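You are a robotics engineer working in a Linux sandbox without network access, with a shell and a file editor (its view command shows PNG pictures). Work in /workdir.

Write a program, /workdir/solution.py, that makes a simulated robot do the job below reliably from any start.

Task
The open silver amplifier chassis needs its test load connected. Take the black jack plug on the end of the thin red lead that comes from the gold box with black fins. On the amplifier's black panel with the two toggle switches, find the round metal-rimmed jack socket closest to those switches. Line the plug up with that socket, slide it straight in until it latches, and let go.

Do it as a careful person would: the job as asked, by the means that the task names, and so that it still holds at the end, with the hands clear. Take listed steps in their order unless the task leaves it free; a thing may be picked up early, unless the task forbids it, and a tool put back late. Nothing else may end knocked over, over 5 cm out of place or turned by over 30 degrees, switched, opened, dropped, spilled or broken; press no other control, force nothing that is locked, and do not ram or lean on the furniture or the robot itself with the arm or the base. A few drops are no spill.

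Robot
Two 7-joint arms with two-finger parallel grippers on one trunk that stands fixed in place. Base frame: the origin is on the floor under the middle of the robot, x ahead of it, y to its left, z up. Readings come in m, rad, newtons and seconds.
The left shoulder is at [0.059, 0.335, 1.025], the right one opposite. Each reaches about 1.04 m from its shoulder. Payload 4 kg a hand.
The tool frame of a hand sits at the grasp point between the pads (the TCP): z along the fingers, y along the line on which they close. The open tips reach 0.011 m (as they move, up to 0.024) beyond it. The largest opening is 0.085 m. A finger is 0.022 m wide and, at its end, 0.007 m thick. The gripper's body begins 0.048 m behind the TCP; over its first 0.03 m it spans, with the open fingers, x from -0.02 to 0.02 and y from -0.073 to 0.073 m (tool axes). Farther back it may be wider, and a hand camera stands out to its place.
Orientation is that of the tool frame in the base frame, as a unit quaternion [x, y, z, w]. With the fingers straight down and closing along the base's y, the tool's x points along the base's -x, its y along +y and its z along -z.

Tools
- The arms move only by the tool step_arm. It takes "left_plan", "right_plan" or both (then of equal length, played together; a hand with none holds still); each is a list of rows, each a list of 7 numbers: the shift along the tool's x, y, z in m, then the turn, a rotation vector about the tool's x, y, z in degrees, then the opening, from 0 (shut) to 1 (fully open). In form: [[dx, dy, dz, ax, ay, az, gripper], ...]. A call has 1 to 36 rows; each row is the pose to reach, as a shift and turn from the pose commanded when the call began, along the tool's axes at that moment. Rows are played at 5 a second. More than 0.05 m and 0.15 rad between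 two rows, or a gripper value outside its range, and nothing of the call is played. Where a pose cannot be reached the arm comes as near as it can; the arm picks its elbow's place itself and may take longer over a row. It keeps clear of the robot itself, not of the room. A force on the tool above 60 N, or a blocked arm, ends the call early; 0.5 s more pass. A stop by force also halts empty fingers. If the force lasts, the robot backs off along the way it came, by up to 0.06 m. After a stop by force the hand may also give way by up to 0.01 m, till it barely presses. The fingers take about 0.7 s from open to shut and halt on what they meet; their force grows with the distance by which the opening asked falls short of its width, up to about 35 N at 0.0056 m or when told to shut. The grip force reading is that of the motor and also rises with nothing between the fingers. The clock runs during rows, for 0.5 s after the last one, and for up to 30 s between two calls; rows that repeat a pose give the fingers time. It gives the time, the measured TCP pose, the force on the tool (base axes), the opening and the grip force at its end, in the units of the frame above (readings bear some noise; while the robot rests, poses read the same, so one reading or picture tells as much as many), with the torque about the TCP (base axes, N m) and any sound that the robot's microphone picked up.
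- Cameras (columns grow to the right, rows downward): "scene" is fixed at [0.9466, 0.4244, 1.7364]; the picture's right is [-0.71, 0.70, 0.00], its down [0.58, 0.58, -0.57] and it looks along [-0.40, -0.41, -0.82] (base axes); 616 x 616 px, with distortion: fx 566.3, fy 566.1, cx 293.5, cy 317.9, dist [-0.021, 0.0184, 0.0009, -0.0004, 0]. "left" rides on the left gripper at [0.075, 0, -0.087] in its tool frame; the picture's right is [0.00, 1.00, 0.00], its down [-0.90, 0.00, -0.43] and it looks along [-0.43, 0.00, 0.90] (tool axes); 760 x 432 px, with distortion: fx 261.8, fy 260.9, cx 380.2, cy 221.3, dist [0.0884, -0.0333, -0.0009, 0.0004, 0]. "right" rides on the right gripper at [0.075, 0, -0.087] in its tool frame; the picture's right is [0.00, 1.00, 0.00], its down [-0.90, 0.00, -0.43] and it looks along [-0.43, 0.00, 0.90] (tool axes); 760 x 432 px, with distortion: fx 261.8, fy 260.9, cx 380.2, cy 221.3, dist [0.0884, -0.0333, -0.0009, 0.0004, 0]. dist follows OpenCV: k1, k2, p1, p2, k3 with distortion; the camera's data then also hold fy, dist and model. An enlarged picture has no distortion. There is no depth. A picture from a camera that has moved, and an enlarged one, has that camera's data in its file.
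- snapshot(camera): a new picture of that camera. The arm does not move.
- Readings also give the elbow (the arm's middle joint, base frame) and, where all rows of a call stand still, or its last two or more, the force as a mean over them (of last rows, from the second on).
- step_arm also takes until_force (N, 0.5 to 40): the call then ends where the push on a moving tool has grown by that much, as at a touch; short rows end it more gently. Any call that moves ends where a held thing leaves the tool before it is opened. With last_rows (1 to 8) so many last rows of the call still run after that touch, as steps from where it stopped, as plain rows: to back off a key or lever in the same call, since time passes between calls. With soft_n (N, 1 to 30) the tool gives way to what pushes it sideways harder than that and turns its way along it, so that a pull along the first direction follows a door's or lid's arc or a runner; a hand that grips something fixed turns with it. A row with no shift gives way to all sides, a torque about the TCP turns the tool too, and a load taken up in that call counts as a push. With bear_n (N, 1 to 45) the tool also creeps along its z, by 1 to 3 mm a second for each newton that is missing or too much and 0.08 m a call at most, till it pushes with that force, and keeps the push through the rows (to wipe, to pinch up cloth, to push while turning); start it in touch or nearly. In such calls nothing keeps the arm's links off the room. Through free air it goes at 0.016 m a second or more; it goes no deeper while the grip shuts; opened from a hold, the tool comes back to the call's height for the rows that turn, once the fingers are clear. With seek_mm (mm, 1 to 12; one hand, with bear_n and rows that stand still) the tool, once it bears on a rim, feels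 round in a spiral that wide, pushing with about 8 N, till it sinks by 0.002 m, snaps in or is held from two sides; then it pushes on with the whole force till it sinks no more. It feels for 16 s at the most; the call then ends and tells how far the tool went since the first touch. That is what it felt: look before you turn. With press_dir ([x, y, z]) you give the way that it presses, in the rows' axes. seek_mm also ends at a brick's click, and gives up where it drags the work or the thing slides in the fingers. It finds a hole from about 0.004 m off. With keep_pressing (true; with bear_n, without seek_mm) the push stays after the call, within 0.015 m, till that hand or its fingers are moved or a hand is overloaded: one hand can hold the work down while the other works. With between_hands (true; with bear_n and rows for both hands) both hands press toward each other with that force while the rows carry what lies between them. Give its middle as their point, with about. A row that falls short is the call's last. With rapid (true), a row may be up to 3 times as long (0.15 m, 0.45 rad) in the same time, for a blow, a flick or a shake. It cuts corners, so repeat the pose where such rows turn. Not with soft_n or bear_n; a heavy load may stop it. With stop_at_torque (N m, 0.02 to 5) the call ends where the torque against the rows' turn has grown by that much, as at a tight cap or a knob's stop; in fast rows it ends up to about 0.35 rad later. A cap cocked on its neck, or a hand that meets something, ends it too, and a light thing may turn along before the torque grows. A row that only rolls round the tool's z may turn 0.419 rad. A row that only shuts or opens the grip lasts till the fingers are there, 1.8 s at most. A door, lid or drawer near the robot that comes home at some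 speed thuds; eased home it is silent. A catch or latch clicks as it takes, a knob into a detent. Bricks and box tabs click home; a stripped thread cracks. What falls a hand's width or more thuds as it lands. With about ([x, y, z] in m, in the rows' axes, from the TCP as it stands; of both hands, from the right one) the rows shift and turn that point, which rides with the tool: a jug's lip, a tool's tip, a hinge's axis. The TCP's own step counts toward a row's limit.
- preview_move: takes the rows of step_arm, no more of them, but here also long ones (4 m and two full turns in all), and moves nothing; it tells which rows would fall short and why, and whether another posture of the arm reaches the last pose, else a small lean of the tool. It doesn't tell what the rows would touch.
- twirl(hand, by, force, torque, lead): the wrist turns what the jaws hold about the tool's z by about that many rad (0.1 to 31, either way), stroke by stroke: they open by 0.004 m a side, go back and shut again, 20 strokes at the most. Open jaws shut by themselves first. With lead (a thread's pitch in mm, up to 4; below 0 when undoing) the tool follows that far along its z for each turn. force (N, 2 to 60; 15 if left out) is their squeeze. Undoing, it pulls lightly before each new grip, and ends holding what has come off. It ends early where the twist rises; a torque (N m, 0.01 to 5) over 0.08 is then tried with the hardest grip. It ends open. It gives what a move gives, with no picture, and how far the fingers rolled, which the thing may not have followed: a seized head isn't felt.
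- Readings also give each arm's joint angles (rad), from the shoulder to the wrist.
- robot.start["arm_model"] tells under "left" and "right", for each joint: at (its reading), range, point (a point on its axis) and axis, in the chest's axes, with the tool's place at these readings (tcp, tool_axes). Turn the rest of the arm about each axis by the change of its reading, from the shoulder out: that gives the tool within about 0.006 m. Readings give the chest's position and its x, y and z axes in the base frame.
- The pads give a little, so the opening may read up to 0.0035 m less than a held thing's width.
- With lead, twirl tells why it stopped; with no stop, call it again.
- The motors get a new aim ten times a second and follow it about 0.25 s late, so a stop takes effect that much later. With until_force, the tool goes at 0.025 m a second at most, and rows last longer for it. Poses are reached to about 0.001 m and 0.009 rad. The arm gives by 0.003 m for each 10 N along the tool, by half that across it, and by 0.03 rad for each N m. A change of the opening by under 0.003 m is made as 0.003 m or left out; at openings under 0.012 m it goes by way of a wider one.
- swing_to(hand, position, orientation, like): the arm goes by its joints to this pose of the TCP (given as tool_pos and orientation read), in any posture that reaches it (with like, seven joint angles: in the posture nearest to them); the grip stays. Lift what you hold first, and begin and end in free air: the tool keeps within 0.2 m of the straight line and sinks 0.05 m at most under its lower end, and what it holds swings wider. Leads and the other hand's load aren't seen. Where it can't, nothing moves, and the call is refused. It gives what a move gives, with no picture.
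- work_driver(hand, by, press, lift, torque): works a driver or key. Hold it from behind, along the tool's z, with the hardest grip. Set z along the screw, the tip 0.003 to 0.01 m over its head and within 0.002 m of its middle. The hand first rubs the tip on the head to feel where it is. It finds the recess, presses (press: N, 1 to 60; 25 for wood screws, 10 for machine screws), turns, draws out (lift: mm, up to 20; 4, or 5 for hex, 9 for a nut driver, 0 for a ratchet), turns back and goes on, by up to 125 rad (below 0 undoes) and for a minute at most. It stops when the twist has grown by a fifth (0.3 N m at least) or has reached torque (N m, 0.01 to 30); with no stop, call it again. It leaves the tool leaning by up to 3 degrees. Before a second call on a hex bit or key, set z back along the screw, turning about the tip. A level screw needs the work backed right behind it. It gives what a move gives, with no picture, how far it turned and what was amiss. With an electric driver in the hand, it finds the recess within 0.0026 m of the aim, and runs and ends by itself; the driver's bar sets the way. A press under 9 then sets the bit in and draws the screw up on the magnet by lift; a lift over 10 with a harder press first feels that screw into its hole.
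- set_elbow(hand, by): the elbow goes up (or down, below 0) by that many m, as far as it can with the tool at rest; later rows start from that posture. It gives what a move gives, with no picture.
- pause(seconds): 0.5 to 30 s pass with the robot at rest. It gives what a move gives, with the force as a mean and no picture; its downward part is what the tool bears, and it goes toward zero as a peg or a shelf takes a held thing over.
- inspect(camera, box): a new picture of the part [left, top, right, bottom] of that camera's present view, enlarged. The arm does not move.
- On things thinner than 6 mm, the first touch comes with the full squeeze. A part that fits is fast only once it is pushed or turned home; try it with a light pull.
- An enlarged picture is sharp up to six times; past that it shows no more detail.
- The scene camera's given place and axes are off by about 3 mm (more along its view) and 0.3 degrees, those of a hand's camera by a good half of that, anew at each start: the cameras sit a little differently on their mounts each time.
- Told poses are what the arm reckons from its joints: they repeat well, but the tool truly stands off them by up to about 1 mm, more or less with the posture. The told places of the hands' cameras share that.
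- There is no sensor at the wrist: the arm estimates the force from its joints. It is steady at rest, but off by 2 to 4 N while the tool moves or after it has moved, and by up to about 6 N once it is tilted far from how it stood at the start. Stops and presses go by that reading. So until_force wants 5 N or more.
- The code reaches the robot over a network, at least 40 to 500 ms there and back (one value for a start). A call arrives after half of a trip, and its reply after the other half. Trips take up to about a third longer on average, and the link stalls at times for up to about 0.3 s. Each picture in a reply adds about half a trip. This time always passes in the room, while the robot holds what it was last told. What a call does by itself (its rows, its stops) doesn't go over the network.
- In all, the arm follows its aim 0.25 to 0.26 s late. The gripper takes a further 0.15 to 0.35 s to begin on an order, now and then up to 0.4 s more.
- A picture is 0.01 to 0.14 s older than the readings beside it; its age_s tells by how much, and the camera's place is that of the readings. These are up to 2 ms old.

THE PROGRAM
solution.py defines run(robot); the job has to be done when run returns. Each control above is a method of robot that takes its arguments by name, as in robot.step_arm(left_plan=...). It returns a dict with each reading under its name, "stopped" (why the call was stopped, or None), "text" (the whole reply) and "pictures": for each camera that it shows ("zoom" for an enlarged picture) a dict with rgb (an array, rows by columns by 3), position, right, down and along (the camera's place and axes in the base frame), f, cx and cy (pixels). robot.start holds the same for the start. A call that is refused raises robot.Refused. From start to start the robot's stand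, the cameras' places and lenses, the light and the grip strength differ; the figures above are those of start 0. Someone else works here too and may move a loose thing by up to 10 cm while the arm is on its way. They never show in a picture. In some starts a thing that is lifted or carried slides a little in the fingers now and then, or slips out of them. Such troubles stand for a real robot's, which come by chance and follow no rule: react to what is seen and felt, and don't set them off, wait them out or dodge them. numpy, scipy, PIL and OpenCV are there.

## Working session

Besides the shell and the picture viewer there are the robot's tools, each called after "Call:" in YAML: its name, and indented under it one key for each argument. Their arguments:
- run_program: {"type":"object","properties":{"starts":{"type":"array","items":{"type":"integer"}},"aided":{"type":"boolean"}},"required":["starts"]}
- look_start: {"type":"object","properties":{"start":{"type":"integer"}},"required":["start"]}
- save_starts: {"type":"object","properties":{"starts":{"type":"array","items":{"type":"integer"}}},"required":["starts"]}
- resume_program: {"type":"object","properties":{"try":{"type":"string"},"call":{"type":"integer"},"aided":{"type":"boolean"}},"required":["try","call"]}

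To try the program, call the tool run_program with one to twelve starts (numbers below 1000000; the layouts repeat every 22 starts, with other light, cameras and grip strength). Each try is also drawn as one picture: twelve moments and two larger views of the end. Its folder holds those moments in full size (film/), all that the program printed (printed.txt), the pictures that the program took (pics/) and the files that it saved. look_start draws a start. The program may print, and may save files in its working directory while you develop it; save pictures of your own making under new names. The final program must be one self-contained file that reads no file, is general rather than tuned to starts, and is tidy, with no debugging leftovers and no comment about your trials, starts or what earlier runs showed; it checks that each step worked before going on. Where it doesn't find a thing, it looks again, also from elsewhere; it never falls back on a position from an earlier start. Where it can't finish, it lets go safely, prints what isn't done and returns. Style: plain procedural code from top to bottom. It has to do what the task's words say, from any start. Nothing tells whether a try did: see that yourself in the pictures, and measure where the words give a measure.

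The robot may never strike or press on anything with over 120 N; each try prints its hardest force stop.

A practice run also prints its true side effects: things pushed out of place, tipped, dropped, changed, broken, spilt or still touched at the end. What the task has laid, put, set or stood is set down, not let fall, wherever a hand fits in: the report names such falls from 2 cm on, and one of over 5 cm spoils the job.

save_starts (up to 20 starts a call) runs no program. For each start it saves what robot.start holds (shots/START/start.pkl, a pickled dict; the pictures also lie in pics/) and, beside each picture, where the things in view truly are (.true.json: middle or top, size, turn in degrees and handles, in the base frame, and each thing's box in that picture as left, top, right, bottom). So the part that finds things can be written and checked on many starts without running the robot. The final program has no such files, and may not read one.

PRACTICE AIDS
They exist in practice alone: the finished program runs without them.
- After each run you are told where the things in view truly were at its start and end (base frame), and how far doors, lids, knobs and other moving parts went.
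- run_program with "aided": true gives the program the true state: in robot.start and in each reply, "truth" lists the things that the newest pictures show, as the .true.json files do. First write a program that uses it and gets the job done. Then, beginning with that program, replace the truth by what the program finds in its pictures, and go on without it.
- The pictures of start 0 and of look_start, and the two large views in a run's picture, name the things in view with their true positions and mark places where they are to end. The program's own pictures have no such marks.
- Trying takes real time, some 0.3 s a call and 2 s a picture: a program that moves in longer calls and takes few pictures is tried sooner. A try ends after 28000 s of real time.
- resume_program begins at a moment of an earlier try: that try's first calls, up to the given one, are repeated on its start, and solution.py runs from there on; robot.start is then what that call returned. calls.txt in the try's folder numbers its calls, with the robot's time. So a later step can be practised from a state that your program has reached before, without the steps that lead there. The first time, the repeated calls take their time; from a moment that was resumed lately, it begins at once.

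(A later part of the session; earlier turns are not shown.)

Call:
run_program:
  starts: [25,26,27,28,30,31,32,33,34,35,36,37]

```text
start 25: the program ran to its end; ended at 121 s after 83 calls; force stops 0; side effects: none; picture: runs/036_start25/film.png
truly, at the start (base frame, m): speaker plug middle [0.628, 0.43, 0.752], turned -177.0 degrees; fuse cap middle [0.694, -0.15, 0.896], turned -91.0 degrees; amplifier power switch middle [0.689, -0.207, 0.886], turned to -18.0 degrees (shut -18.0, open 18.0); amplifier standby switch middle [0.688, -0.234, 0.892], turned to 18.0 degrees (shut -18.0, open 18.0); power valve middle [0.736, -0.113, 0.831], turned -91.0 degrees; rectifier valve middle [0.737, -0.047, 0.833], turned -91.0 degrees; power valve middle [0.734, -0.183, 0.831], turned -91.0 degrees; valve shield middle [0.732, -0.268, 0.836], turned -91.0 degrees; amplifier chassis middle [0.786, -0.281, 0.858], turned -91.0 degrees; valve shield middle [0.731, -0.313, 0.836], turned -91.0 degrees
truly, at the end (base frame, m): speaker plug middle [0.694, -0.274, 0.896], turned -89.0 degrees; internal speaker jack middle [0.715, -0.274, 0.896], turned -91.0 degrees; amplifier standby switch middle [0.689, -0.234, 0.892], turned to 18.0 degrees (shut -18.0, open 18.0); amplifier power switch middle [0.69, -0.207, 0.886], turned to -18.0 degrees (shut -18.0, open 18.0); fuse cap middle [0.695, -0.15, 0.896], turned -91.0 degrees; valve shield middle [0.733, -0.267, 0.836], turned -91.0 degrees; valve shield middle [0.731, -0.358, 0.836], turned -91.0 degrees; power valve middle [0.735, -0.183, 0.831], turned -91.0 degrees; valve shield middle [0.729, -0.444, 0.836], turned -91.0 degrees; valve shield middle [0.732, -0.313, 0.836], turned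 -91.0 degrees; amplifier chassis middle [0.787, -0.281, 0.858], turned -91.0 degrees; valve shield middle [0.728, -0.49, 0.836], turned -91.0 degrees; power valve middle [0.737, -0.113, 0.831], turned -91.0 degrees; valve shield middle [0.726, -0.536, 0.836], turned -91.0 degrees; rectifier valve middle [0.739, -0.047, 0.833], turned -91.0 degrees; volume knob middle [0.877, -0.454, 0.89], turned to -140.0 degrees (shut -140.0, open 140.0)
truly, parts that move: amplifier power switch turns from -18 (shut) to 18 (open) degrees: -18 at the start, -18 to -18 on the way, -18 at the end; amplifier standby switch turns from -18 (shut) to 18 (open) degrees: 18 at the start, 18 to 18 on the way, 18 at the end; bass knob turns from -140 (shut) to 140 (open) degrees: -50 at the start, -50 to -50 on the way, -50 at the end; treble knob turns from -140 (shut) to 140 (open) degrees: -50 at the start, -50 to -50 on the way, -50 at the end; reverb knob turns from -140 (shut) to 140 (open) degrees: -50 at the start, -50 to -50 on the way, -50 at the end; volume knob turns from -140 (shut) to 140 (open) degrees: -140 at the start, -140 to -140 on the way, -140 at the end; right power valve retainer turns from 0 (shut) to 14 (open) degrees: -0 at the start, -0 to -0 on the way, -0 at the end; left power valve retainer turns from 0 (shut) to 14 (open) degrees: -0 at the start, -0 to -0 on the way, -0 at the end
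The plug is latched in the socket next to the switches.

start 26: the program ran to its end; ended at 117 s after 83 calls; force stops 0; side effects: none; picture: runs/036_start26/film.png
truly, at the start (base frame, m): speaker plug middle [0.628, 0.33, 0.752], turned -177.0 degrees; internal speaker jack middle [0.714, -0.374, 0.896], turned -91.0 degrees
truly, at the end (base frame, m): speaker plug middle [0.694, -0.374, 0.896], turned -91.0 degrees; internal speaker jack middle [0.715, -0.374, 0.896], turned -91.0 degrees; amplifier standby switch middle [0.689, -0.334, 0.892], turned to 18.0 degrees (shut -18.0, open 18.0); amplifier power switch middle [0.69, -0.307, 0.886], turned to -18.0 degrees (shut -18.0, open 18.0); fuse cap middle [0.696, -0.25, 0.896], turned -91.0 degrees; power valve middle [0.735, -0.283, 0.831], turned -91.0 degrees; valve shield middle [0.733, -0.367, 0.836], turned -91.0 degrees; valve shield middle [0.731, -0.458, 0.836], turned -91.0 degrees; power valve middle [0.737, -0.213, 0.831], turned -91.0 degrees; valve shield middle [0.729, -0.544, 0.836], turned -91.0 degrees; valve shield middle [0.732, -0.413, 0.836], turned -91.0 degrees; amplifier chassis middle [0.787, -0.381, 0.858], turned -91.0 degrees; valve shield middle [0.728, -0.59, 0.836], turned -91.0 degrees; rectifier valve middle [0.739, -0.147, 0.833], turned -91.0 degrees; valve shield middle [0.726, -0.636, 0.836], turned -91.0 degrees; bass knob middle [0.883, -0.314, 0.89], turned to -50.0 degrees (shut -140.0, open 140.0)
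truly, parts that move: amplifier power switch turns from -18 (shut) to 18 (open) degrees: -18 at the start, -18 to -18 on the way, -18 at the end; amplifier standby switch turns from -18 (shut) to 18 (open) degrees: 18 at the start, 18 to 18 on the way, 18 at the end; reverb knob turns from -140 (shut) to 140 (open) degrees: -50 at the start, -50 to -50 on the way, -50 at the end; bass knob turns from -140 (shut) to 140 (open) degrees: -50 at the start, -50 to -50 on the way, -50 at the end; treble knob turns from -140 (shut) to 140 (open) degrees: -50 at the start, -50 to -50 on the way, -50 at the end; right power valve retainer turns from 0 (shut) to 14 (open) degrees: -0 at the start, -0 to -0 on the way, -0 at the end; left power valve retainer turns from 0 (shut) to 14 (open) degrees: -0 at the start, -0 to -0 on the way, -0 at the end; rectifier retainer turns from 0 (shut) to 14 (open) degrees: -0 at the start, -0 to -0 on the way, -0 at the end
The plug is latched in the socket next to the switches.

start 27: the program ran to its end; ended at 128 s after 85 calls; force stops 0; side effects: none; picture: runs/036_start27/film.png
truly, at the start (base frame, m): speaker plug middle [0.628, 0.38, 0.752], turned -177.0 degrees; internal speaker jack middle [0.714, -0.324, 0.896], turned -91.0 degrees; fuse cap middle [0.694, -0.2, 0.896], turned -91.0 degrees; amplifier power switch middle [0.689, -0.257, 0.886], turned to -18.0 degrees (shut -18.0, open 18.0); amplifier standby switch middle [0.688, -0.284, 0.892], turned to 18.0 degrees (shut -18.0, open 18.0); power valve middle [0.734, -0.233, 0.831], turned -91.0 degrees; power valve middle [0.736, -0.163, 0.831], turned -91.0 degrees
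truly, at the end (base frame, m): speaker plug middle [0.695, -0.324, 0.896], turned -92.0 degrees; internal speaker jack middle [0.716, -0.324, 0.896], turned -92.0 degrees; amplifier standby switch middle [0.69, -0.284, 0.892], turned to 18.0 degrees (shut -18.0, open 18.0); amplifier power switch middle [0.691, -0.257, 0.886], turned to -18.0 degrees (shut -18.0, open 18.0); fuse cap middle [0.696, -0.2, 0.896], turned -92.0 degrees; power valve middle [0.736, -0.233, 0.831], turned -92.0 degrees; valve shield middle [0.734, -0.318, 0.836], turned -92.0 degrees; valve shield middle [0.732, -0.408, 0.836], turned -92.0 degrees; amplifier chassis middle [0.788, -0.331, 0.858], turned -92.0 degrees; valve shield middle [0.729, -0.494, 0.836], turned -92.0 degrees; valve shield middle [0.733, -0.363, 0.836], turned -92.0 degrees; power valve middle [0.738, -0.163, 0.831], turned -92.0 degrees; valve shield middle [0.728, -0.541, 0.836], turned -92.0 degrees; valve shield middle [0.727, -0.586, 0.836], turned -92.0 degrees; rectifier valve middle [0.74, -0.097, 0.833], turned -92.0 degrees; bass knob middle [0.884, -0.265, 0.89], turned to -50.0 degrees (shut -140.0, open 140.0)
truly, parts that move: amplifier power switch turns from -18 (shut) to 18 (open) degrees: -18 at the start, -18 to -18 on the way, -18 at the end; amplifier standby switch turns from -18 (shut) to 18 (open) degrees: 18 at the start, 18 to 18 on the way, 18 at the end; bass knob turns from -140 (shut) to 140 (open) degrees: -50 at the start, -50 to -50 on the way, -50 at the end; reverb knob turns from -140 (shut) to 140 (open) degrees: -50 at the start, -50 to -50 on the way, -50 at the end; treble knob turns from -140 (shut) to 140 (open) degrees: -50 at the start, -50 to -50 on the way, -50 at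 the end; right power valve retainer turns from 0 (shut) to 14 (open) degrees: -0 at the start, -0 to -0 on the way, -0 at the end; left power valve retainer turns from 0 (shut) to 14 (open) degrees: -0 at the start, -0 to -0 on the way, -0 at the end; rectifier retainer turns from 0 (shut) to 14 (open) degrees: -0 at the start, -0 to -0 on the way, -0 at the end
The plug is latched in the socket next to the switches.

start 28: the program ran to its end; ended at 129 s after 83 calls; force stops 0; side effects: none; picture: runs/036_start28/film.png
truly, at the start (base frame, m): speaker plug middle [0.628, 0.43, 0.752], turned -177.0 degrees; internal speaker jack middle [0.714, -0.274, 0.896], turned -91.0 degrees; fuse cap middle [0.694, -0.15, 0.896], turned -91.0 degrees; amplifier power switch middle [0.689, -0.207, 0.886], turned to -18.0 degrees (shut -18.0, open 18.0); amplifier standby switch middle [0.688, -0.234, 0.892], turned to 18.0 degrees (shut -18.0, open 18.0); power valve middle [0.736, -0.113, 0.831], turned -91.0 degrees; power valve middle [0.734, -0.183, 0.831], turned -91.0 degrees; rectifier valve middle [0.737, -0.047, 0.833], turned -91.0 degrees; valve shield middle [0.732, -0.268, 0.836], turned -91.0 degrees; amplifier chassis middle [0.786, -0.281, 0.858], turned -91.0 degrees
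truly, at the end (base frame, m): speaker plug middle [0.694, -0.274, 0.896], turned -91.0 degrees; internal speaker jack middle [0.715, -0.274, 0.896], turned -91.0 degrees; amplifier standby switch middle [0.689, -0.234, 0.892], turned to 18.0 degrees (shut -18.0, open 18.0); amplifier power switch middle [0.69, -0.207, 0.886], turned to -18.0 degrees (shut -18.0, open 18.0); fuse cap middle [0.696, -0.15, 0.896], turned -91.0 degrees; valve shield middle [0.731, -0.358, 0.836], turned -91.0 degrees; valve shield middle [0.733, -0.268, 0.836], turned -91.0 degrees; power valve middle [0.735, -0.183, 0.831], turned -91.0 degrees; valve shield middle [0.729, -0.444, 0.836], turned -91.0 degrees; valve shield middle [0.732, -0.313, 0.836], turned -91.0 degrees; amplifier chassis middle [0.788, -0.281, 0.858], turned -91.0 degrees; valve shield middle [0.728, -0.491, 0.836], turned -91.0 degrees; power valve middle [0.737, -0.113, 0.831], turned -91.0 degrees; valve shield middle [0.726, -0.536, 0.836], turned -91.0 degrees; rectifier valve middle [0.739, -0.047, 0.833], turned -91.0 degrees; treble knob middle [0.881, -0.315, 0.89], turned to -50.0 degrees (shut -140.0, open 140.0)
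truly, parts that move: amplifier power switch turns from -18 (shut) to 18 (open) degrees: -18 at the start, -18 to -18 on the way, -18 at the end; amplifier standby switch turns from -18 (shut) to 18 (open) degrees: 18 at the start, 18 to 18 on the way, 18 at the end; bass knob turns from -140 (shut) to 140 (open) degrees: -50 at the start, -50 to -50 on the way, -50 at the end; treble knob turns from -140 (shut) to 140 (open) degrees: -50 at the start, -50 to -50 on the way, -50 at the end; reverb knob turns from -140 (shut) to 140 (open) degrees: -50 at the start, -50 to -50 on the way, -50 at the end; right power valve retainer turns from 0 (shut) to 14 (open) degrees: -0 at the start, -0 to -0 on the way, -0 at the end; left power valve retainer turns from 0 (shut) to 14 (open) degrees: -0 at the start, -0 to -0 on the way, -0 at the end; rectifier retainer turns from 0 (shut) to 14 (open) degrees: -0 at the start, -0 to -0 on the way, -0 at the end
The plug is latched in the socket next to the switches.

start 30: the program ran to its end; ended at 133 s after 85 calls; force stops 0; side effects: none; picture: runs/036_start30/film.png
truly, at the start (base frame, m): speaker plug middle [0.628, 0.38, 0.752], turned -177.0 degrees; internal speaker jack middle [0.714, -0.324, 0.896], turned -91.0 degrees; fuse cap middle [0.694, -0.2, 0.896], turned -91.0 degrees; amplifier power switch middle [0.689, -0.257, 0.886], turned to -18.0 degrees (shut -18.0, open 18.0); amplifier standby switch middle [0.688, -0.284, 0.892], turned to 18.0 degrees (shut -18.0, open 18.0); power valve middle [0.736, -0.163, 0.831], turned -91.0 degrees; rectifier valve middle [0.737, -0.097, 0.833], turned -91.0 degrees; power valve middle [0.734, -0.233, 0.831], turned -91.0 degrees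; valve shield middle [0.732, -0.318, 0.836], turned -91.0 degrees
truly, at the end (base frame, m): speaker plug middle [0.695, -0.324, 0.896], turned -89.0 degrees; internal speaker jack middle [0.716, -0.324, 0.896], turned -92.0 degrees; amplifier standby switch middle [0.691, -0.284, 0.892], turned to 18.0 degrees (shut -18.0, open 18.0); amplifier power switch middle [0.691, -0.257, 0.886], turned to -18.0 degrees (shut -18.0, open 18.0); fuse cap middle [0.697, -0.2, 0.896], turned -92.0 degrees; power valve middle [0.737, -0.233, 0.831], turned -92.0 degrees; valve shield middle [0.734, -0.318, 0.836], turned -92.0 degrees; valve shield middle [0.732, -0.408, 0.836], turned -92.0 degrees; valve shield middle [0.73, -0.494, 0.836], turned -92.0 degrees; valve shield middle [0.733, -0.363, 0.836], turned -92.0 degrees; power valve middle [0.739, -0.163, 0.831], turned -92.0 degrees; amplifier chassis middle [0.789, -0.331, 0.858], turned -92.0 degrees; valve shield middle [0.728, -0.541, 0.836], turned -92.0 degrees; valve shield middle [0.727, -0.586, 0.836], turned -92.0 degrees; rectifier valve middle [0.74, -0.097, 0.833], turned -92.0 degrees; pine corner stand middle [0.77, -0.557, 0.815], turned -91.0 degrees
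truly, parts that move: amplifier power switch turns from -18 (shut) to 18 (open) degrees: -18 at the start, -18 to -18 on the way, -18 at the end; amplifier standby switch turns from -18 (shut) to 18 (open) degrees: 18 at the start, 18 to 18 on the way, 18 at the end; right power valve retainer turns from 0 (shut) to 14 (open) degrees: -0 at the start, -0 to -0 on the way, -0 at the end; left power valve retainer turns from 0 (shut) to 14 (open) degrees: -0 at the start, -0 to -0 on the way, -0 at the end; rectifier retainer turns from 0 (shut) to 14 (open) degrees: -0 at the start, -0 to -0 on the way, -0 at the end
The plug is latched in the socket next to the switches.

start 31: the program ran to its end; ended at 118 s after 83 calls; force stops 0; side effects: none; picture: runs/036_start31/film.png
truly, at the start (base frame, m): speaker plug middle [0.628, 0.43, 0.752], turned -177.0 degrees; internal speaker jack middle [0.714, -0.274, 0.896], turned -91.0 degrees; fuse cap middle [0.694, -0.15, 0.896], turned -91.0 degrees
truly, at the end (base frame, m): speaker plug middle [0.694, -0.274, 0.896], turned -91.0 degrees; internal speaker jack middle [0.715, -0.274, 0.896], turned -91.0 degrees; amplifier standby switch middle [0.689, -0.234, 0.892], turned to 18.0 degrees (shut -18.0, open 18.0); amplifier power switch middle [0.69, -0.207, 0.886], turned to -18.0 degrees (shut -18.0, open 18.0); fuse cap middle [0.695, -0.15, 0.896], turned -91.0 degrees; valve shield middle [0.731, -0.358, 0.836], turned -91.0 degrees; valve shield middle [0.733, -0.268, 0.836], turned -91.0 degrees; valve shield middle [0.729, -0.444, 0.836], turned -91.0 degrees; power valve middle [0.735, -0.183, 0.831], turned -91.0 degrees; valve shield middle [0.732, -0.313,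 0.836], turned -91.0 degrees; valve shield middle [0.728, -0.491, 0.836], turned -91.0 degrees; amplifier chassis middle [0.787, -0.281, 0.858], turned -91.0 degrees; power valve middle [0.737, -0.113, 0.831], turned -91.0 degrees; valve shield middle [0.726, -0.536, 0.836], turned -91.0 degrees; rectifier valve middle [0.739, -0.047, 0.833], turned -91.0 degrees; pine corner stand middle [0.769, -0.507, 0.815], turned -91.0 degrees
truly, parts that move: amplifier standby switch turns from -18 (shut) to 18 (open) degrees: 18 at the start, 18 to 18 on the way, 18 at the end; amplifier power switch turns from -18 (shut) to 18 (open) degrees: -18 at the start, -18 to -18 on the way, -18 at the end; bass knob turns from -140 (shut) to 140 (open) degrees: -50 at the start, -50 to -50 on the way, -50 at the end; reverb knob turns from -140 (shut) to 140 (open) degrees: -50 at the start, -50 to -50 on the way, -50 at the end; right power valve retainer turns from 0 (shut) to 14 (open) degrees: -0 at the start, -0 to -0 on the way, -0 at the end; left power valve retainer turns from 0 (shut) to 14 (open) degrees: -0 at the start, -0 to -0 on the way, -0 at the end; rectifier retainer turns from 0 (shut) to 14 (open) degrees: -0 at the start, -0 to -0 on the way, -0 at the end
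The plug is latched in the socket next to the switches.

start 32: the program ran to its end; ended at 166 s after 108 calls; force stops 0; side effects: none; picture: runs/036_start32/film.png
truly, at the start (base frame, m): speaker plug middle [0.628, 0.33, 0.752], turned -177.0 degrees; internal speaker jack middle [0.714, -0.374, 0.896], turned -91.0 degrees; speaker lead middle [0.674, 0.185, 0.748]
truly, at the end (base frame, m): speaker plug middle [0.695, -0.374, 0.896], turned -92.0 degrees; internal speaker jack middle [0.716, -0.374, 0.896], turned -91.0 degrees; amplifier standby switch middle [0.69, -0.334, 0.892], turned to 18.0 degrees (shut -18.0, open 18.0); amplifier power switch middle [0.69, -0.307, 0.886], turned to -18.0 degrees (shut -18.0, open 18.0); fuse cap middle [0.696, -0.25, 0.896], turned -91.0 degrees; power valve middle [0.736, -0.283, 0.831], turned -91.0 degrees; valve shield middle [0.734, -0.368, 0.836], turned -92.0 degrees; power valve middle [0.738, -0.213, 0.831], turned -91.0 degrees; valve shield middle [0.731, -0.458, 0.836], turned -91.0 degrees; valve shield middle [0.732, -0.413, 0.836], turned -91.0 degrees; amplifier chassis middle [0.788, -0.381, 0.858], turned -91.0 degrees; valve shield middle [0.729, -0.544, 0.836], turned -92.0 degrees; valve shield middle [0.728, -0.591, 0.836], turned -92.0 degrees; rectifier valve middle [0.739, -0.147, 0.833], turned -91.0 degrees; valve shield middle [0.727, -0.636, 0.836], turned -92.0 degrees; bass knob middle [0.884, -0.315, 0.89], turned to -50.0 degrees (shut -140.0, open 140.0)
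truly, parts that move: amplifier power switch turns from -18 (shut) to 18 (open) degrees: -18 at the start, -18 to -18 on the way, -18 at the end; amplifier standby switch turns from -18 (shut) to 18 (open) degrees: 18 at the start, 18 to 18 on the way, 18 at the end; reverb knob turns from -140 (shut) to 140 (open) degrees: -50 at the start, -50 to -50 on the way, -50 at the end; bass knob turns from -140 (shut) to 140 (open) degrees: -50 at the start, -50 to -50 on the way, -50 at the end; treble knob turns from -140 (shut) to 140 (open) degrees: -50 at the start, -50 to -50 on the way, -50 at the end; right power valve retainer turns from 0 (shut) to 14 (open) degrees: -0 at the start, -0 to -0 on the way, -0 at the end; left power valve retainer turns from 0 (shut) to 14 (open) degrees: -0 at the start, -0 to -0 on the way, -0 at the end; rectifier retainer turns from 0 (shut) to 14 (open) degrees: -0 at the start, -0 to -0 on the way, -0 at the end
The plug is latched in the socket next to the switches.

start 33: the program ran to its end; ended at 113 s after 83 calls; force stops 0; side effects: none; picture: runs/036_start33/film.png
truly, at the start (base frame, m): speaker plug middle [0.628, 0.38, 0.752], turned -177.0 degrees; internal speaker jack middle [0.714, -0.324, 0.896], turned -91.0 degrees; fuse cap middle [0.694, -0.2, 0.896], turned -91.0 degrees; amplifier power switch middle [0.689, -0.257, 0.886], turned to -18.0 degrees (shut -18.0, open 18.0); amplifier standby switch middle [0.688, -0.284, 0.892], turned to 18.0 degrees (shut -18.0, open 18.0); power valve middle [0.736, -0.163, 0.831], turned -91.0 degrees; rectifier valve middle [0.737, -0.097, 0.833], turned -91.0 degrees; power valve middle [0.734, -0.233, 0.831], turned -91.0 degrees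; valve shield middle [0.732, -0.318, 0.836], turned -91.0 degrees
truly, at the end (base frame, m): speaker plug middle [0.694, -0.324, 0.896], turned -90.0 degrees; internal speaker jack middle [0.715, -0.324, 0.896], turned -91.0 degrees; amplifier standby switch middle [0.689, -0.284, 0.892], turned to 18.0 degrees (shut -18.0, open 18.0); amplifier power switch middle [0.69, -0.257, 0.886], turned to -18.0 degrees (shut -18.0, open 18.0); fuse cap middle [0.695, -0.2, 0.896], turned -91.0 degrees; valve shield middle [0.733, -0.317, 0.836], turned -91.0 degrees; valve shield middle [0.731, -0.408, 0.836], turned -91.0 degrees; power valve middle [0.735, -0.233, 0.831], turned -91.0 degrees; valve shield middle [0.729, -0.494, 0.836], turned -91.0 degrees; valve shield middle [0.732, -0.363, 0.836], turned -91.0 degrees; amplifier chassis middle [0.787, -0.331, 0.858], turned -91.0 degrees; valve shield middle [0.727, -0.541, 0.836], turned -91.0 degrees; power valve middle [0.737, -0.163, 0.831], turned -91.0 degrees; valve shield middle [0.726, -0.586, 0.836], turned -91.0 degrees; rectifier valve middle [0.739, -0.097, 0.833], turned -91.0 degrees; treble knob middle [0.881, -0.364, 0.89], turned to -50.0 degrees (shut -140.0, open 140.0)
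truly, parts that move: amplifier power switch turns from -18 (shut) to 18 (open) degrees: -18 at the start, -18 to -18 on the way, -18 at the end; amplifier standby switch turns from -18 (shut) to 18 (open) degrees: 18 at the start, 18 to 18 on the way, 18 at the end; bass knob turns from -140 (shut) to 140 (open) degrees: -50 at the start, -50 to -50 on the way, -50 at the end; reverb knob turns from -140 (shut) to 140 (open) degrees: -50 at the start, -50 to -50 on the way, -50 at the end; treble knob turns from -140 (shut) to 140 (open) degrees: -50 at the start, -50 to -50 on the way, -50 at the end; right power valve retainer turns from 0 (shut) to 14 (open) degrees: -0 at the start, -0 to -0 on the way, -0 at the end; left power valve retainer turns from 0 (shut) to 14 (open) degrees: -0 at the start, -0 to -0 on the way, -0 at the end; rectifier retainer turns from 0 (shut) to 14 (open) degrees: -0 at the start, -0 to -0 on the way, -0 at the end
The plug is latched in the socket next to the switches.

start 34: the program ran to its end; ended at 139 s after 83 calls; force stops 0; side effects: none; picture: runs/036_start34/film.png
truly, at the start (base frame, m): speaker plug middle [0.628, 0.33, 0.752], turned -177.0 degrees; internal speaker jack middle [0.714, -0.374, 0.896], turned -91.0 degrees; fuse cap middle [0.694, -0.25, 0.896], turned -91.0 degrees; amplifier power switch middle [0.689, -0.307, 0.886], turned to -18.0 degrees (shut -18.0, open 18.0); amplifier standby switch middle [0.688, -0.334, 0.892], turned to 18.0 degrees (shut -18.0, open 18.0)
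truly, at the end (base frame, m): speaker plug middle [0.694, -0.374, 0.896], turned -91.0 degrees; internal speaker jack middle [0.715, -0.374, 0.896], turned -91.0 degrees; amplifier standby switch middle [0.689, -0.334, 0.892], turned to 18.0 degrees (shut -18.0, open 18.0); amplifier power switch middle [0.69, -0.307, 0.886], turned to -18.0 degrees (shut -18.0, open 18.0); fuse cap middle [0.695, -0.25, 0.896], turned -91.0 degrees; power valve middle [0.735, -0.283, 0.831], turned -91.0 degrees; valve shield middle [0.733, -0.368, 0.836], turned -91.0 degrees; valve shield middle [0.731, -0.458, 0.836], turned -91.0 degrees; valve shield middle [0.729, -0.544, 0.836], turned -91.0 degrees; power valve middle [0.737, -0.213, 0.831], turned -91.0 degrees; valve shield middle [0.732, -0.413, 0.836], turned -91.0 degrees; amplifier chassis middle [0.787, -0.381, 0.858], turned -91.0 degrees; valve shield middle [0.728, -0.591, 0.836], turned -91.0 degrees; rectifier valve middle [0.739, -0.147, 0.833], turned -91.0 degrees; valve shield middle [0.726, -0.636, 0.836], turned -91.0 degrees; treble knob middle [0.881, -0.415, 0.89], turned to -50.0 degrees (shut -140.0, open 140.0)
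truly, parts that move: amplifier power switch turns from -18 (shut) to 18 (open) degrees: -18 at the start, -18 to -18 on the way, -18 at the end; amplifier standby switch turns from -18 (shut) to 18 (open) degrees: 18 at the start, 18 to 18 on the way, 18 at the end; reverb knob turns from -140 (shut) to 140 (open) degrees: -50 at the start, -50 to -50 on the way, -50 at the end; bass knob turns from -140 (shut) to 140 (open) degrees: -50 at the start, -50 to -50 on the way, -50 at the end; treble knob turns from -140 (shut) to 140 (open) degrees: -50 at the start, -50 to -50 on the way, -50 at the end; right power valve retainer turns from 0 (shut) to 14 (open) degrees: -0 at the start, -0 to -0 on the way, -0 at the end; left power valve retainer turns from 0 (shut) to 14 (open) degrees: -0 at the start, -0 to -0 on the way, -0 at the end; rectifier retainer turns from 0 (shut) to 14 (open) degrees: -0 at the start, -0 to -0 on the way, -0 at the end
The plug is latched in the socket next to the switches.

start 35: the program ran to its end; ended at 115 s after 83 calls; force stops 0; side effects: none; picture: runs/036_start35/film.png
truly, at the start (base frame, m): speaker plug middle [0.628, 0.38, 0.752], turned -177.0 degrees; internal speaker jack middle [0.714, -0.324, 0.896], turned -91.0 degrees; fuse cap middle [0.694, -0.2, 0.896], turned -91.0 degrees; amplifier power switch middle [0.689, -0.257, 0.886], turned to -18.0 degrees (shut -18.0, open 18.0); amplifier standby switch middle [0.688, -0.284, 0.892], turned to 18.0 degrees (shut -18.0, open 18.0); rectifier valve middle [0.737, -0.097, 0.833], turned -91.0 degrees; power valve middle [0.736, -0.163, 0.831], turned -91.0 degrees; power valve middle [0.734, -0.233, 0.831], turned -91.0 degrees
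truly, at the end (base frame, m): speaker plug middle [0.694, -0.324, 0.896], turned -90.0 degrees; internal speaker jack middle [0.715, -0.324, 0.896], turned -91.0 degrees; amplifier standby switch middle [0.689, -0.284, 0.892], turned to 18.0 degrees (shut -18.0, open 18.0); amplifier power switch middle [0.69, -0.257, 0.886], turned to -18.0 degrees (shut -18.0, open 18.0); fuse cap middle [0.695, -0.2, 0.896], turned -91.0 degrees; valve shield middle [0.731, -0.408, 0.836], turned -91.0 degrees; valve shield middle [0.733, -0.318, 0.836], turned -91.0 degrees; valve shield middle [0.729, -0.494, 0.836], turned -91.0 degrees; power valve middle [0.735, -0.233, 0.831], turned -91.0 degrees; valve shield middle [0.732, -0.363, 0.836], turned -91.0 degrees; amplifier chassis middle [0.787, -0.331, 0.858], turned -91.0 degrees; valve shield middle [0.728, -0.541, 0.836], turned -91.0 degrees; power valve middle [0.737, -0.163, 0.831], turned -91.0 degrees; valve shield middle [0.726, -0.586, 0.836], turned -91.0 degrees; rectifier valve middle [0.739, -0.097, 0.833], turned -91.0 degrees; volume knob middle [0.877, -0.504, 0.89], turned to -140.0 degrees (shut -140.0, open 140.0)
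truly, parts that move: amplifier power switch turns from -18 (shut) to 18 (open) degrees: -18 at the start, -18 to -18 on the way, -18 at the end; amplifier standby switch turns from -18 (shut) to 18 (open) degrees: 18 at the start, 18 to 18 on the way, 18 at the end; bass knob turns from -140 (shut) to 140 (open) degrees: -50 at the start, -50 to -50 on the way, -50 at the end; reverb knob turns from -140 (shut) to 140 (open) degrees: -50 at the start, -50 to -50 on the way, -50 at the end; treble knob turns from -140 (shut) to 140 (open) degrees: -50 at the start, -50 to -50 on the way, -50 at the end; right power valve retainer turns from 0 (shut) to 14 (open) degrees: -0 at the start, -0 to -0 on the way, -0 at the end; left power valve retainer turns from 0 (shut) to 14 (open) degrees: -0 at the start, -0 to -0 on the way, -0 at the end; rectifier retainer turns from 0 (shut) to 14 (open) degrees: -0 at the start, -0 to -0 on the way, -0 at the end
The plug is latched in the socket next to the switches.

start 36: the program ran to its end; ended at 133 s after 84 calls; force stops 0; side effects: none; picture: runs/036_start36/film.png
truly, at the start (base frame, m): speaker plug middle [0.628, 0.33, 0.752], turned -177.0 degrees; internal speaker jack middle [0.714, -0.374, 0.896], turned -91.0 degrees; fuse cap middle [0.694, -0.25, 0.896], turned -91.0 degrees; amplifier power switch middle [0.689, -0.307, 0.886], turned to -18.0 degrees (shut -18.0, open 18.0); amplifier standby switch middle [0.688, -0.334, 0.892], turned to 18.0 degrees (shut -18.0, open 18.0); speaker lead middle [0.674, 0.185, 0.748]
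truly, at the end (base frame, m): speaker plug middle [0.695, -0.374, 0.896], turned -92.0 degrees; internal speaker jack middle [0.716, -0.374, 0.896], turned -91.0 degrees; amplifier power switch middle [0.69, -0.307, 0.886], turned to -18.0 degrees (shut -18.0, open 18.0); amplifier standby switch middle [0.69, -0.334, 0.892], turned to 18.0 degrees (shut -18.0, open 18.0); fuse cap middle [0.696, -0.25, 0.896], turned -91.0 degrees; power valve middle [0.736, -0.283, 0.831], turned -91.0 degrees; valve shield middle [0.734, -0.368, 0.836], turned -91.0 degrees; power valve middle [0.738, -0.213, 0.831], turned -91.0 degrees; valve shield middle [0.731, -0.458, 0.836], turned -92.0 degrees; valve shield middle [0.729, -0.544, 0.836], turned -91.0 degrees; amplifier chassis middle [0.788, -0.381, 0.858], turned -91.0 degrees; valve shield middle [0.733, -0.413, 0.836], turned -91.0 degrees; valve shield middle [0.728, -0.591, 0.836], turned -91.0 degrees; rectifier valve middle [0.739, -0.147, 0.833], turned -91.0 degrees; valve shield middle [0.727, -0.636, 0.836], turned -91.0 degrees; bass knob middle [0.884, -0.315, 0.89], turned to -50.0 degrees (shut -140.0, open 140.0)
truly, parts that move: amplifier power switch turns from -18 (shut) to 18 (open) degrees: -18 at the start, -18 to -18 on the way, -18 at the end; amplifier standby switch turns from -18 (shut) to 18 (open) degrees: 18 at the start, 18 to 18 on the way, 18 at the end; reverb knob turns from -140 (shut) to 140 (open) degrees: -50 at the start, -50 to -50 on the way, -50 at the end; bass knob turns from -140 (shut) to 140 (open) degrees: -50 at the start, -50 to -50 on the way, -50 at the end; treble knob turns from -140 (shut) to 140 (open) degrees: -50 at the start, -50 to -50 on the way, -50 at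 the end; right power valve retainer turns from 0 (shut) to 14 (open) degrees: -0 at the start, -0 to -0 on the way, -0 at the end; left power valve retainer turns from 0 (shut) to 14 (open) degrees: -0 at the start, -0 to -0 on the way, -0 at the end; rectifier retainer turns from 0 (shut) to 14 (open) degrees: -0 at the start, -0 to -0 on the way, -0 at the end
The plug is latched in the socket next to the switches.

start 37: the program ran to its end; ended at 113 s after 84 calls; force stops 0; side effects: none; picture: runs/036_start37/film.png
truly, at the start (base frame, m): speaker plug middle [0.628, 0.38, 0.752], turned -177.0 degrees; internal speaker jack middle [0.714, -0.324, 0.896], turned -91.0 degrees; fuse cap middle [0.694, -0.2, 0.896], turned -91.0 degrees; amplifier power switch middle [0.689, -0.257, 0.886], turned to -18.0 degrees (shut -18.0, open 18.0); amplifier standby switch middle [0.688, -0.284, 0.892], turned to 18.0 degrees (shut -18.0, open 18.0); power valve middle [0.736, -0.163, 0.831], turned -91.0 degrees; power valve middle [0.734, -0.233, 0.831], turned -91.0 degrees; rectifier valve middle [0.737, -0.097, 0.833], turned -91.0 degrees
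truly, at the end (base frame, m): speaker plug middle [0.695, -0.324, 0.896], turned -89.0 degrees; internal speaker jack middle [0.716, -0.324, 0.896], turned -91.0 degrees; amplifier standby switch middle [0.69, -0.284, 0.892], turned to 18.0 degrees (shut -18.0, open 18.0); amplifier power switch middle [0.69, -0.257, 0.886], turned to -18.0 degrees (shut -18.0, open 18.0); fuse cap middle [0.696, -0.2, 0.896], turned -91.0 degrees; power valve middle [0.736, -0.233, 0.831], turned -91.0 degrees; valve shield middle [0.734, -0.317, 0.836], turned -92.0 degrees; valve shield middle [0.731, -0.408, 0.836], turned -91.0 degrees; valve shield middle [0.729, -0.494, 0.836], turned -91.0 degrees; amplifier chassis middle [0.788, -0.331, 0.858], turned -91.0 degrees; valve shield middle [0.732, -0.363, 0.836], turned -91.0 degrees; power valve middle [0.738, -0.163, 0.831], turned -91.0 degrees; valve shield middle [0.728, -0.541, 0.836], turned -91.0 degrees; valve shield middle [0.727, -0.586, 0.836], turned -91.0 degrees; rectifier valve middle [0.739, -0.097, 0.833], turned -91.0 degrees; bass knob middle [0.884, -0.265, 0.89], turned to -50.0 degrees (shut -140.0, open 140.0)
truly, parts that move: amplifier power switch turns from -18 (shut) to 18 (open) degrees: -18 at the start, -18 to -18 on the way, -18 at the end; amplifier standby switch turns from -18 (shut) to 18 (open) degrees: 18 at the start, 18 to 18 on the way, 18 at the end; bass knob turns from -140 (shut) to 140 (open) degrees: -50 at the start, -50 to -50 on the way, -50 at the end; reverb knob turns from -140 (shut) to 140 (open) degrees: -50 at the start, -50 to -50 on the way, -50 at the end; treble knob turns from -140 (shut) to 140 (open) degrees: -50 at the start, -50 to -50 on the way, -50 at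 the end; right power valve retainer turns from 0 (shut) to 14 (open) degrees: -0 at the start, -0 to -0 on the way, -0 at the end; left power valve retainer turns from 0 (shut) to 14 (open) degrees: -0 at the start, -0 to -0 on the way, -0 at the end; rectifier retainer turns from 0 (shut) to 14 (open) degrees: -0 at the start, -0 to -0 on the way, -0 at the end
The plug is latched in the socket next to the switches.
```

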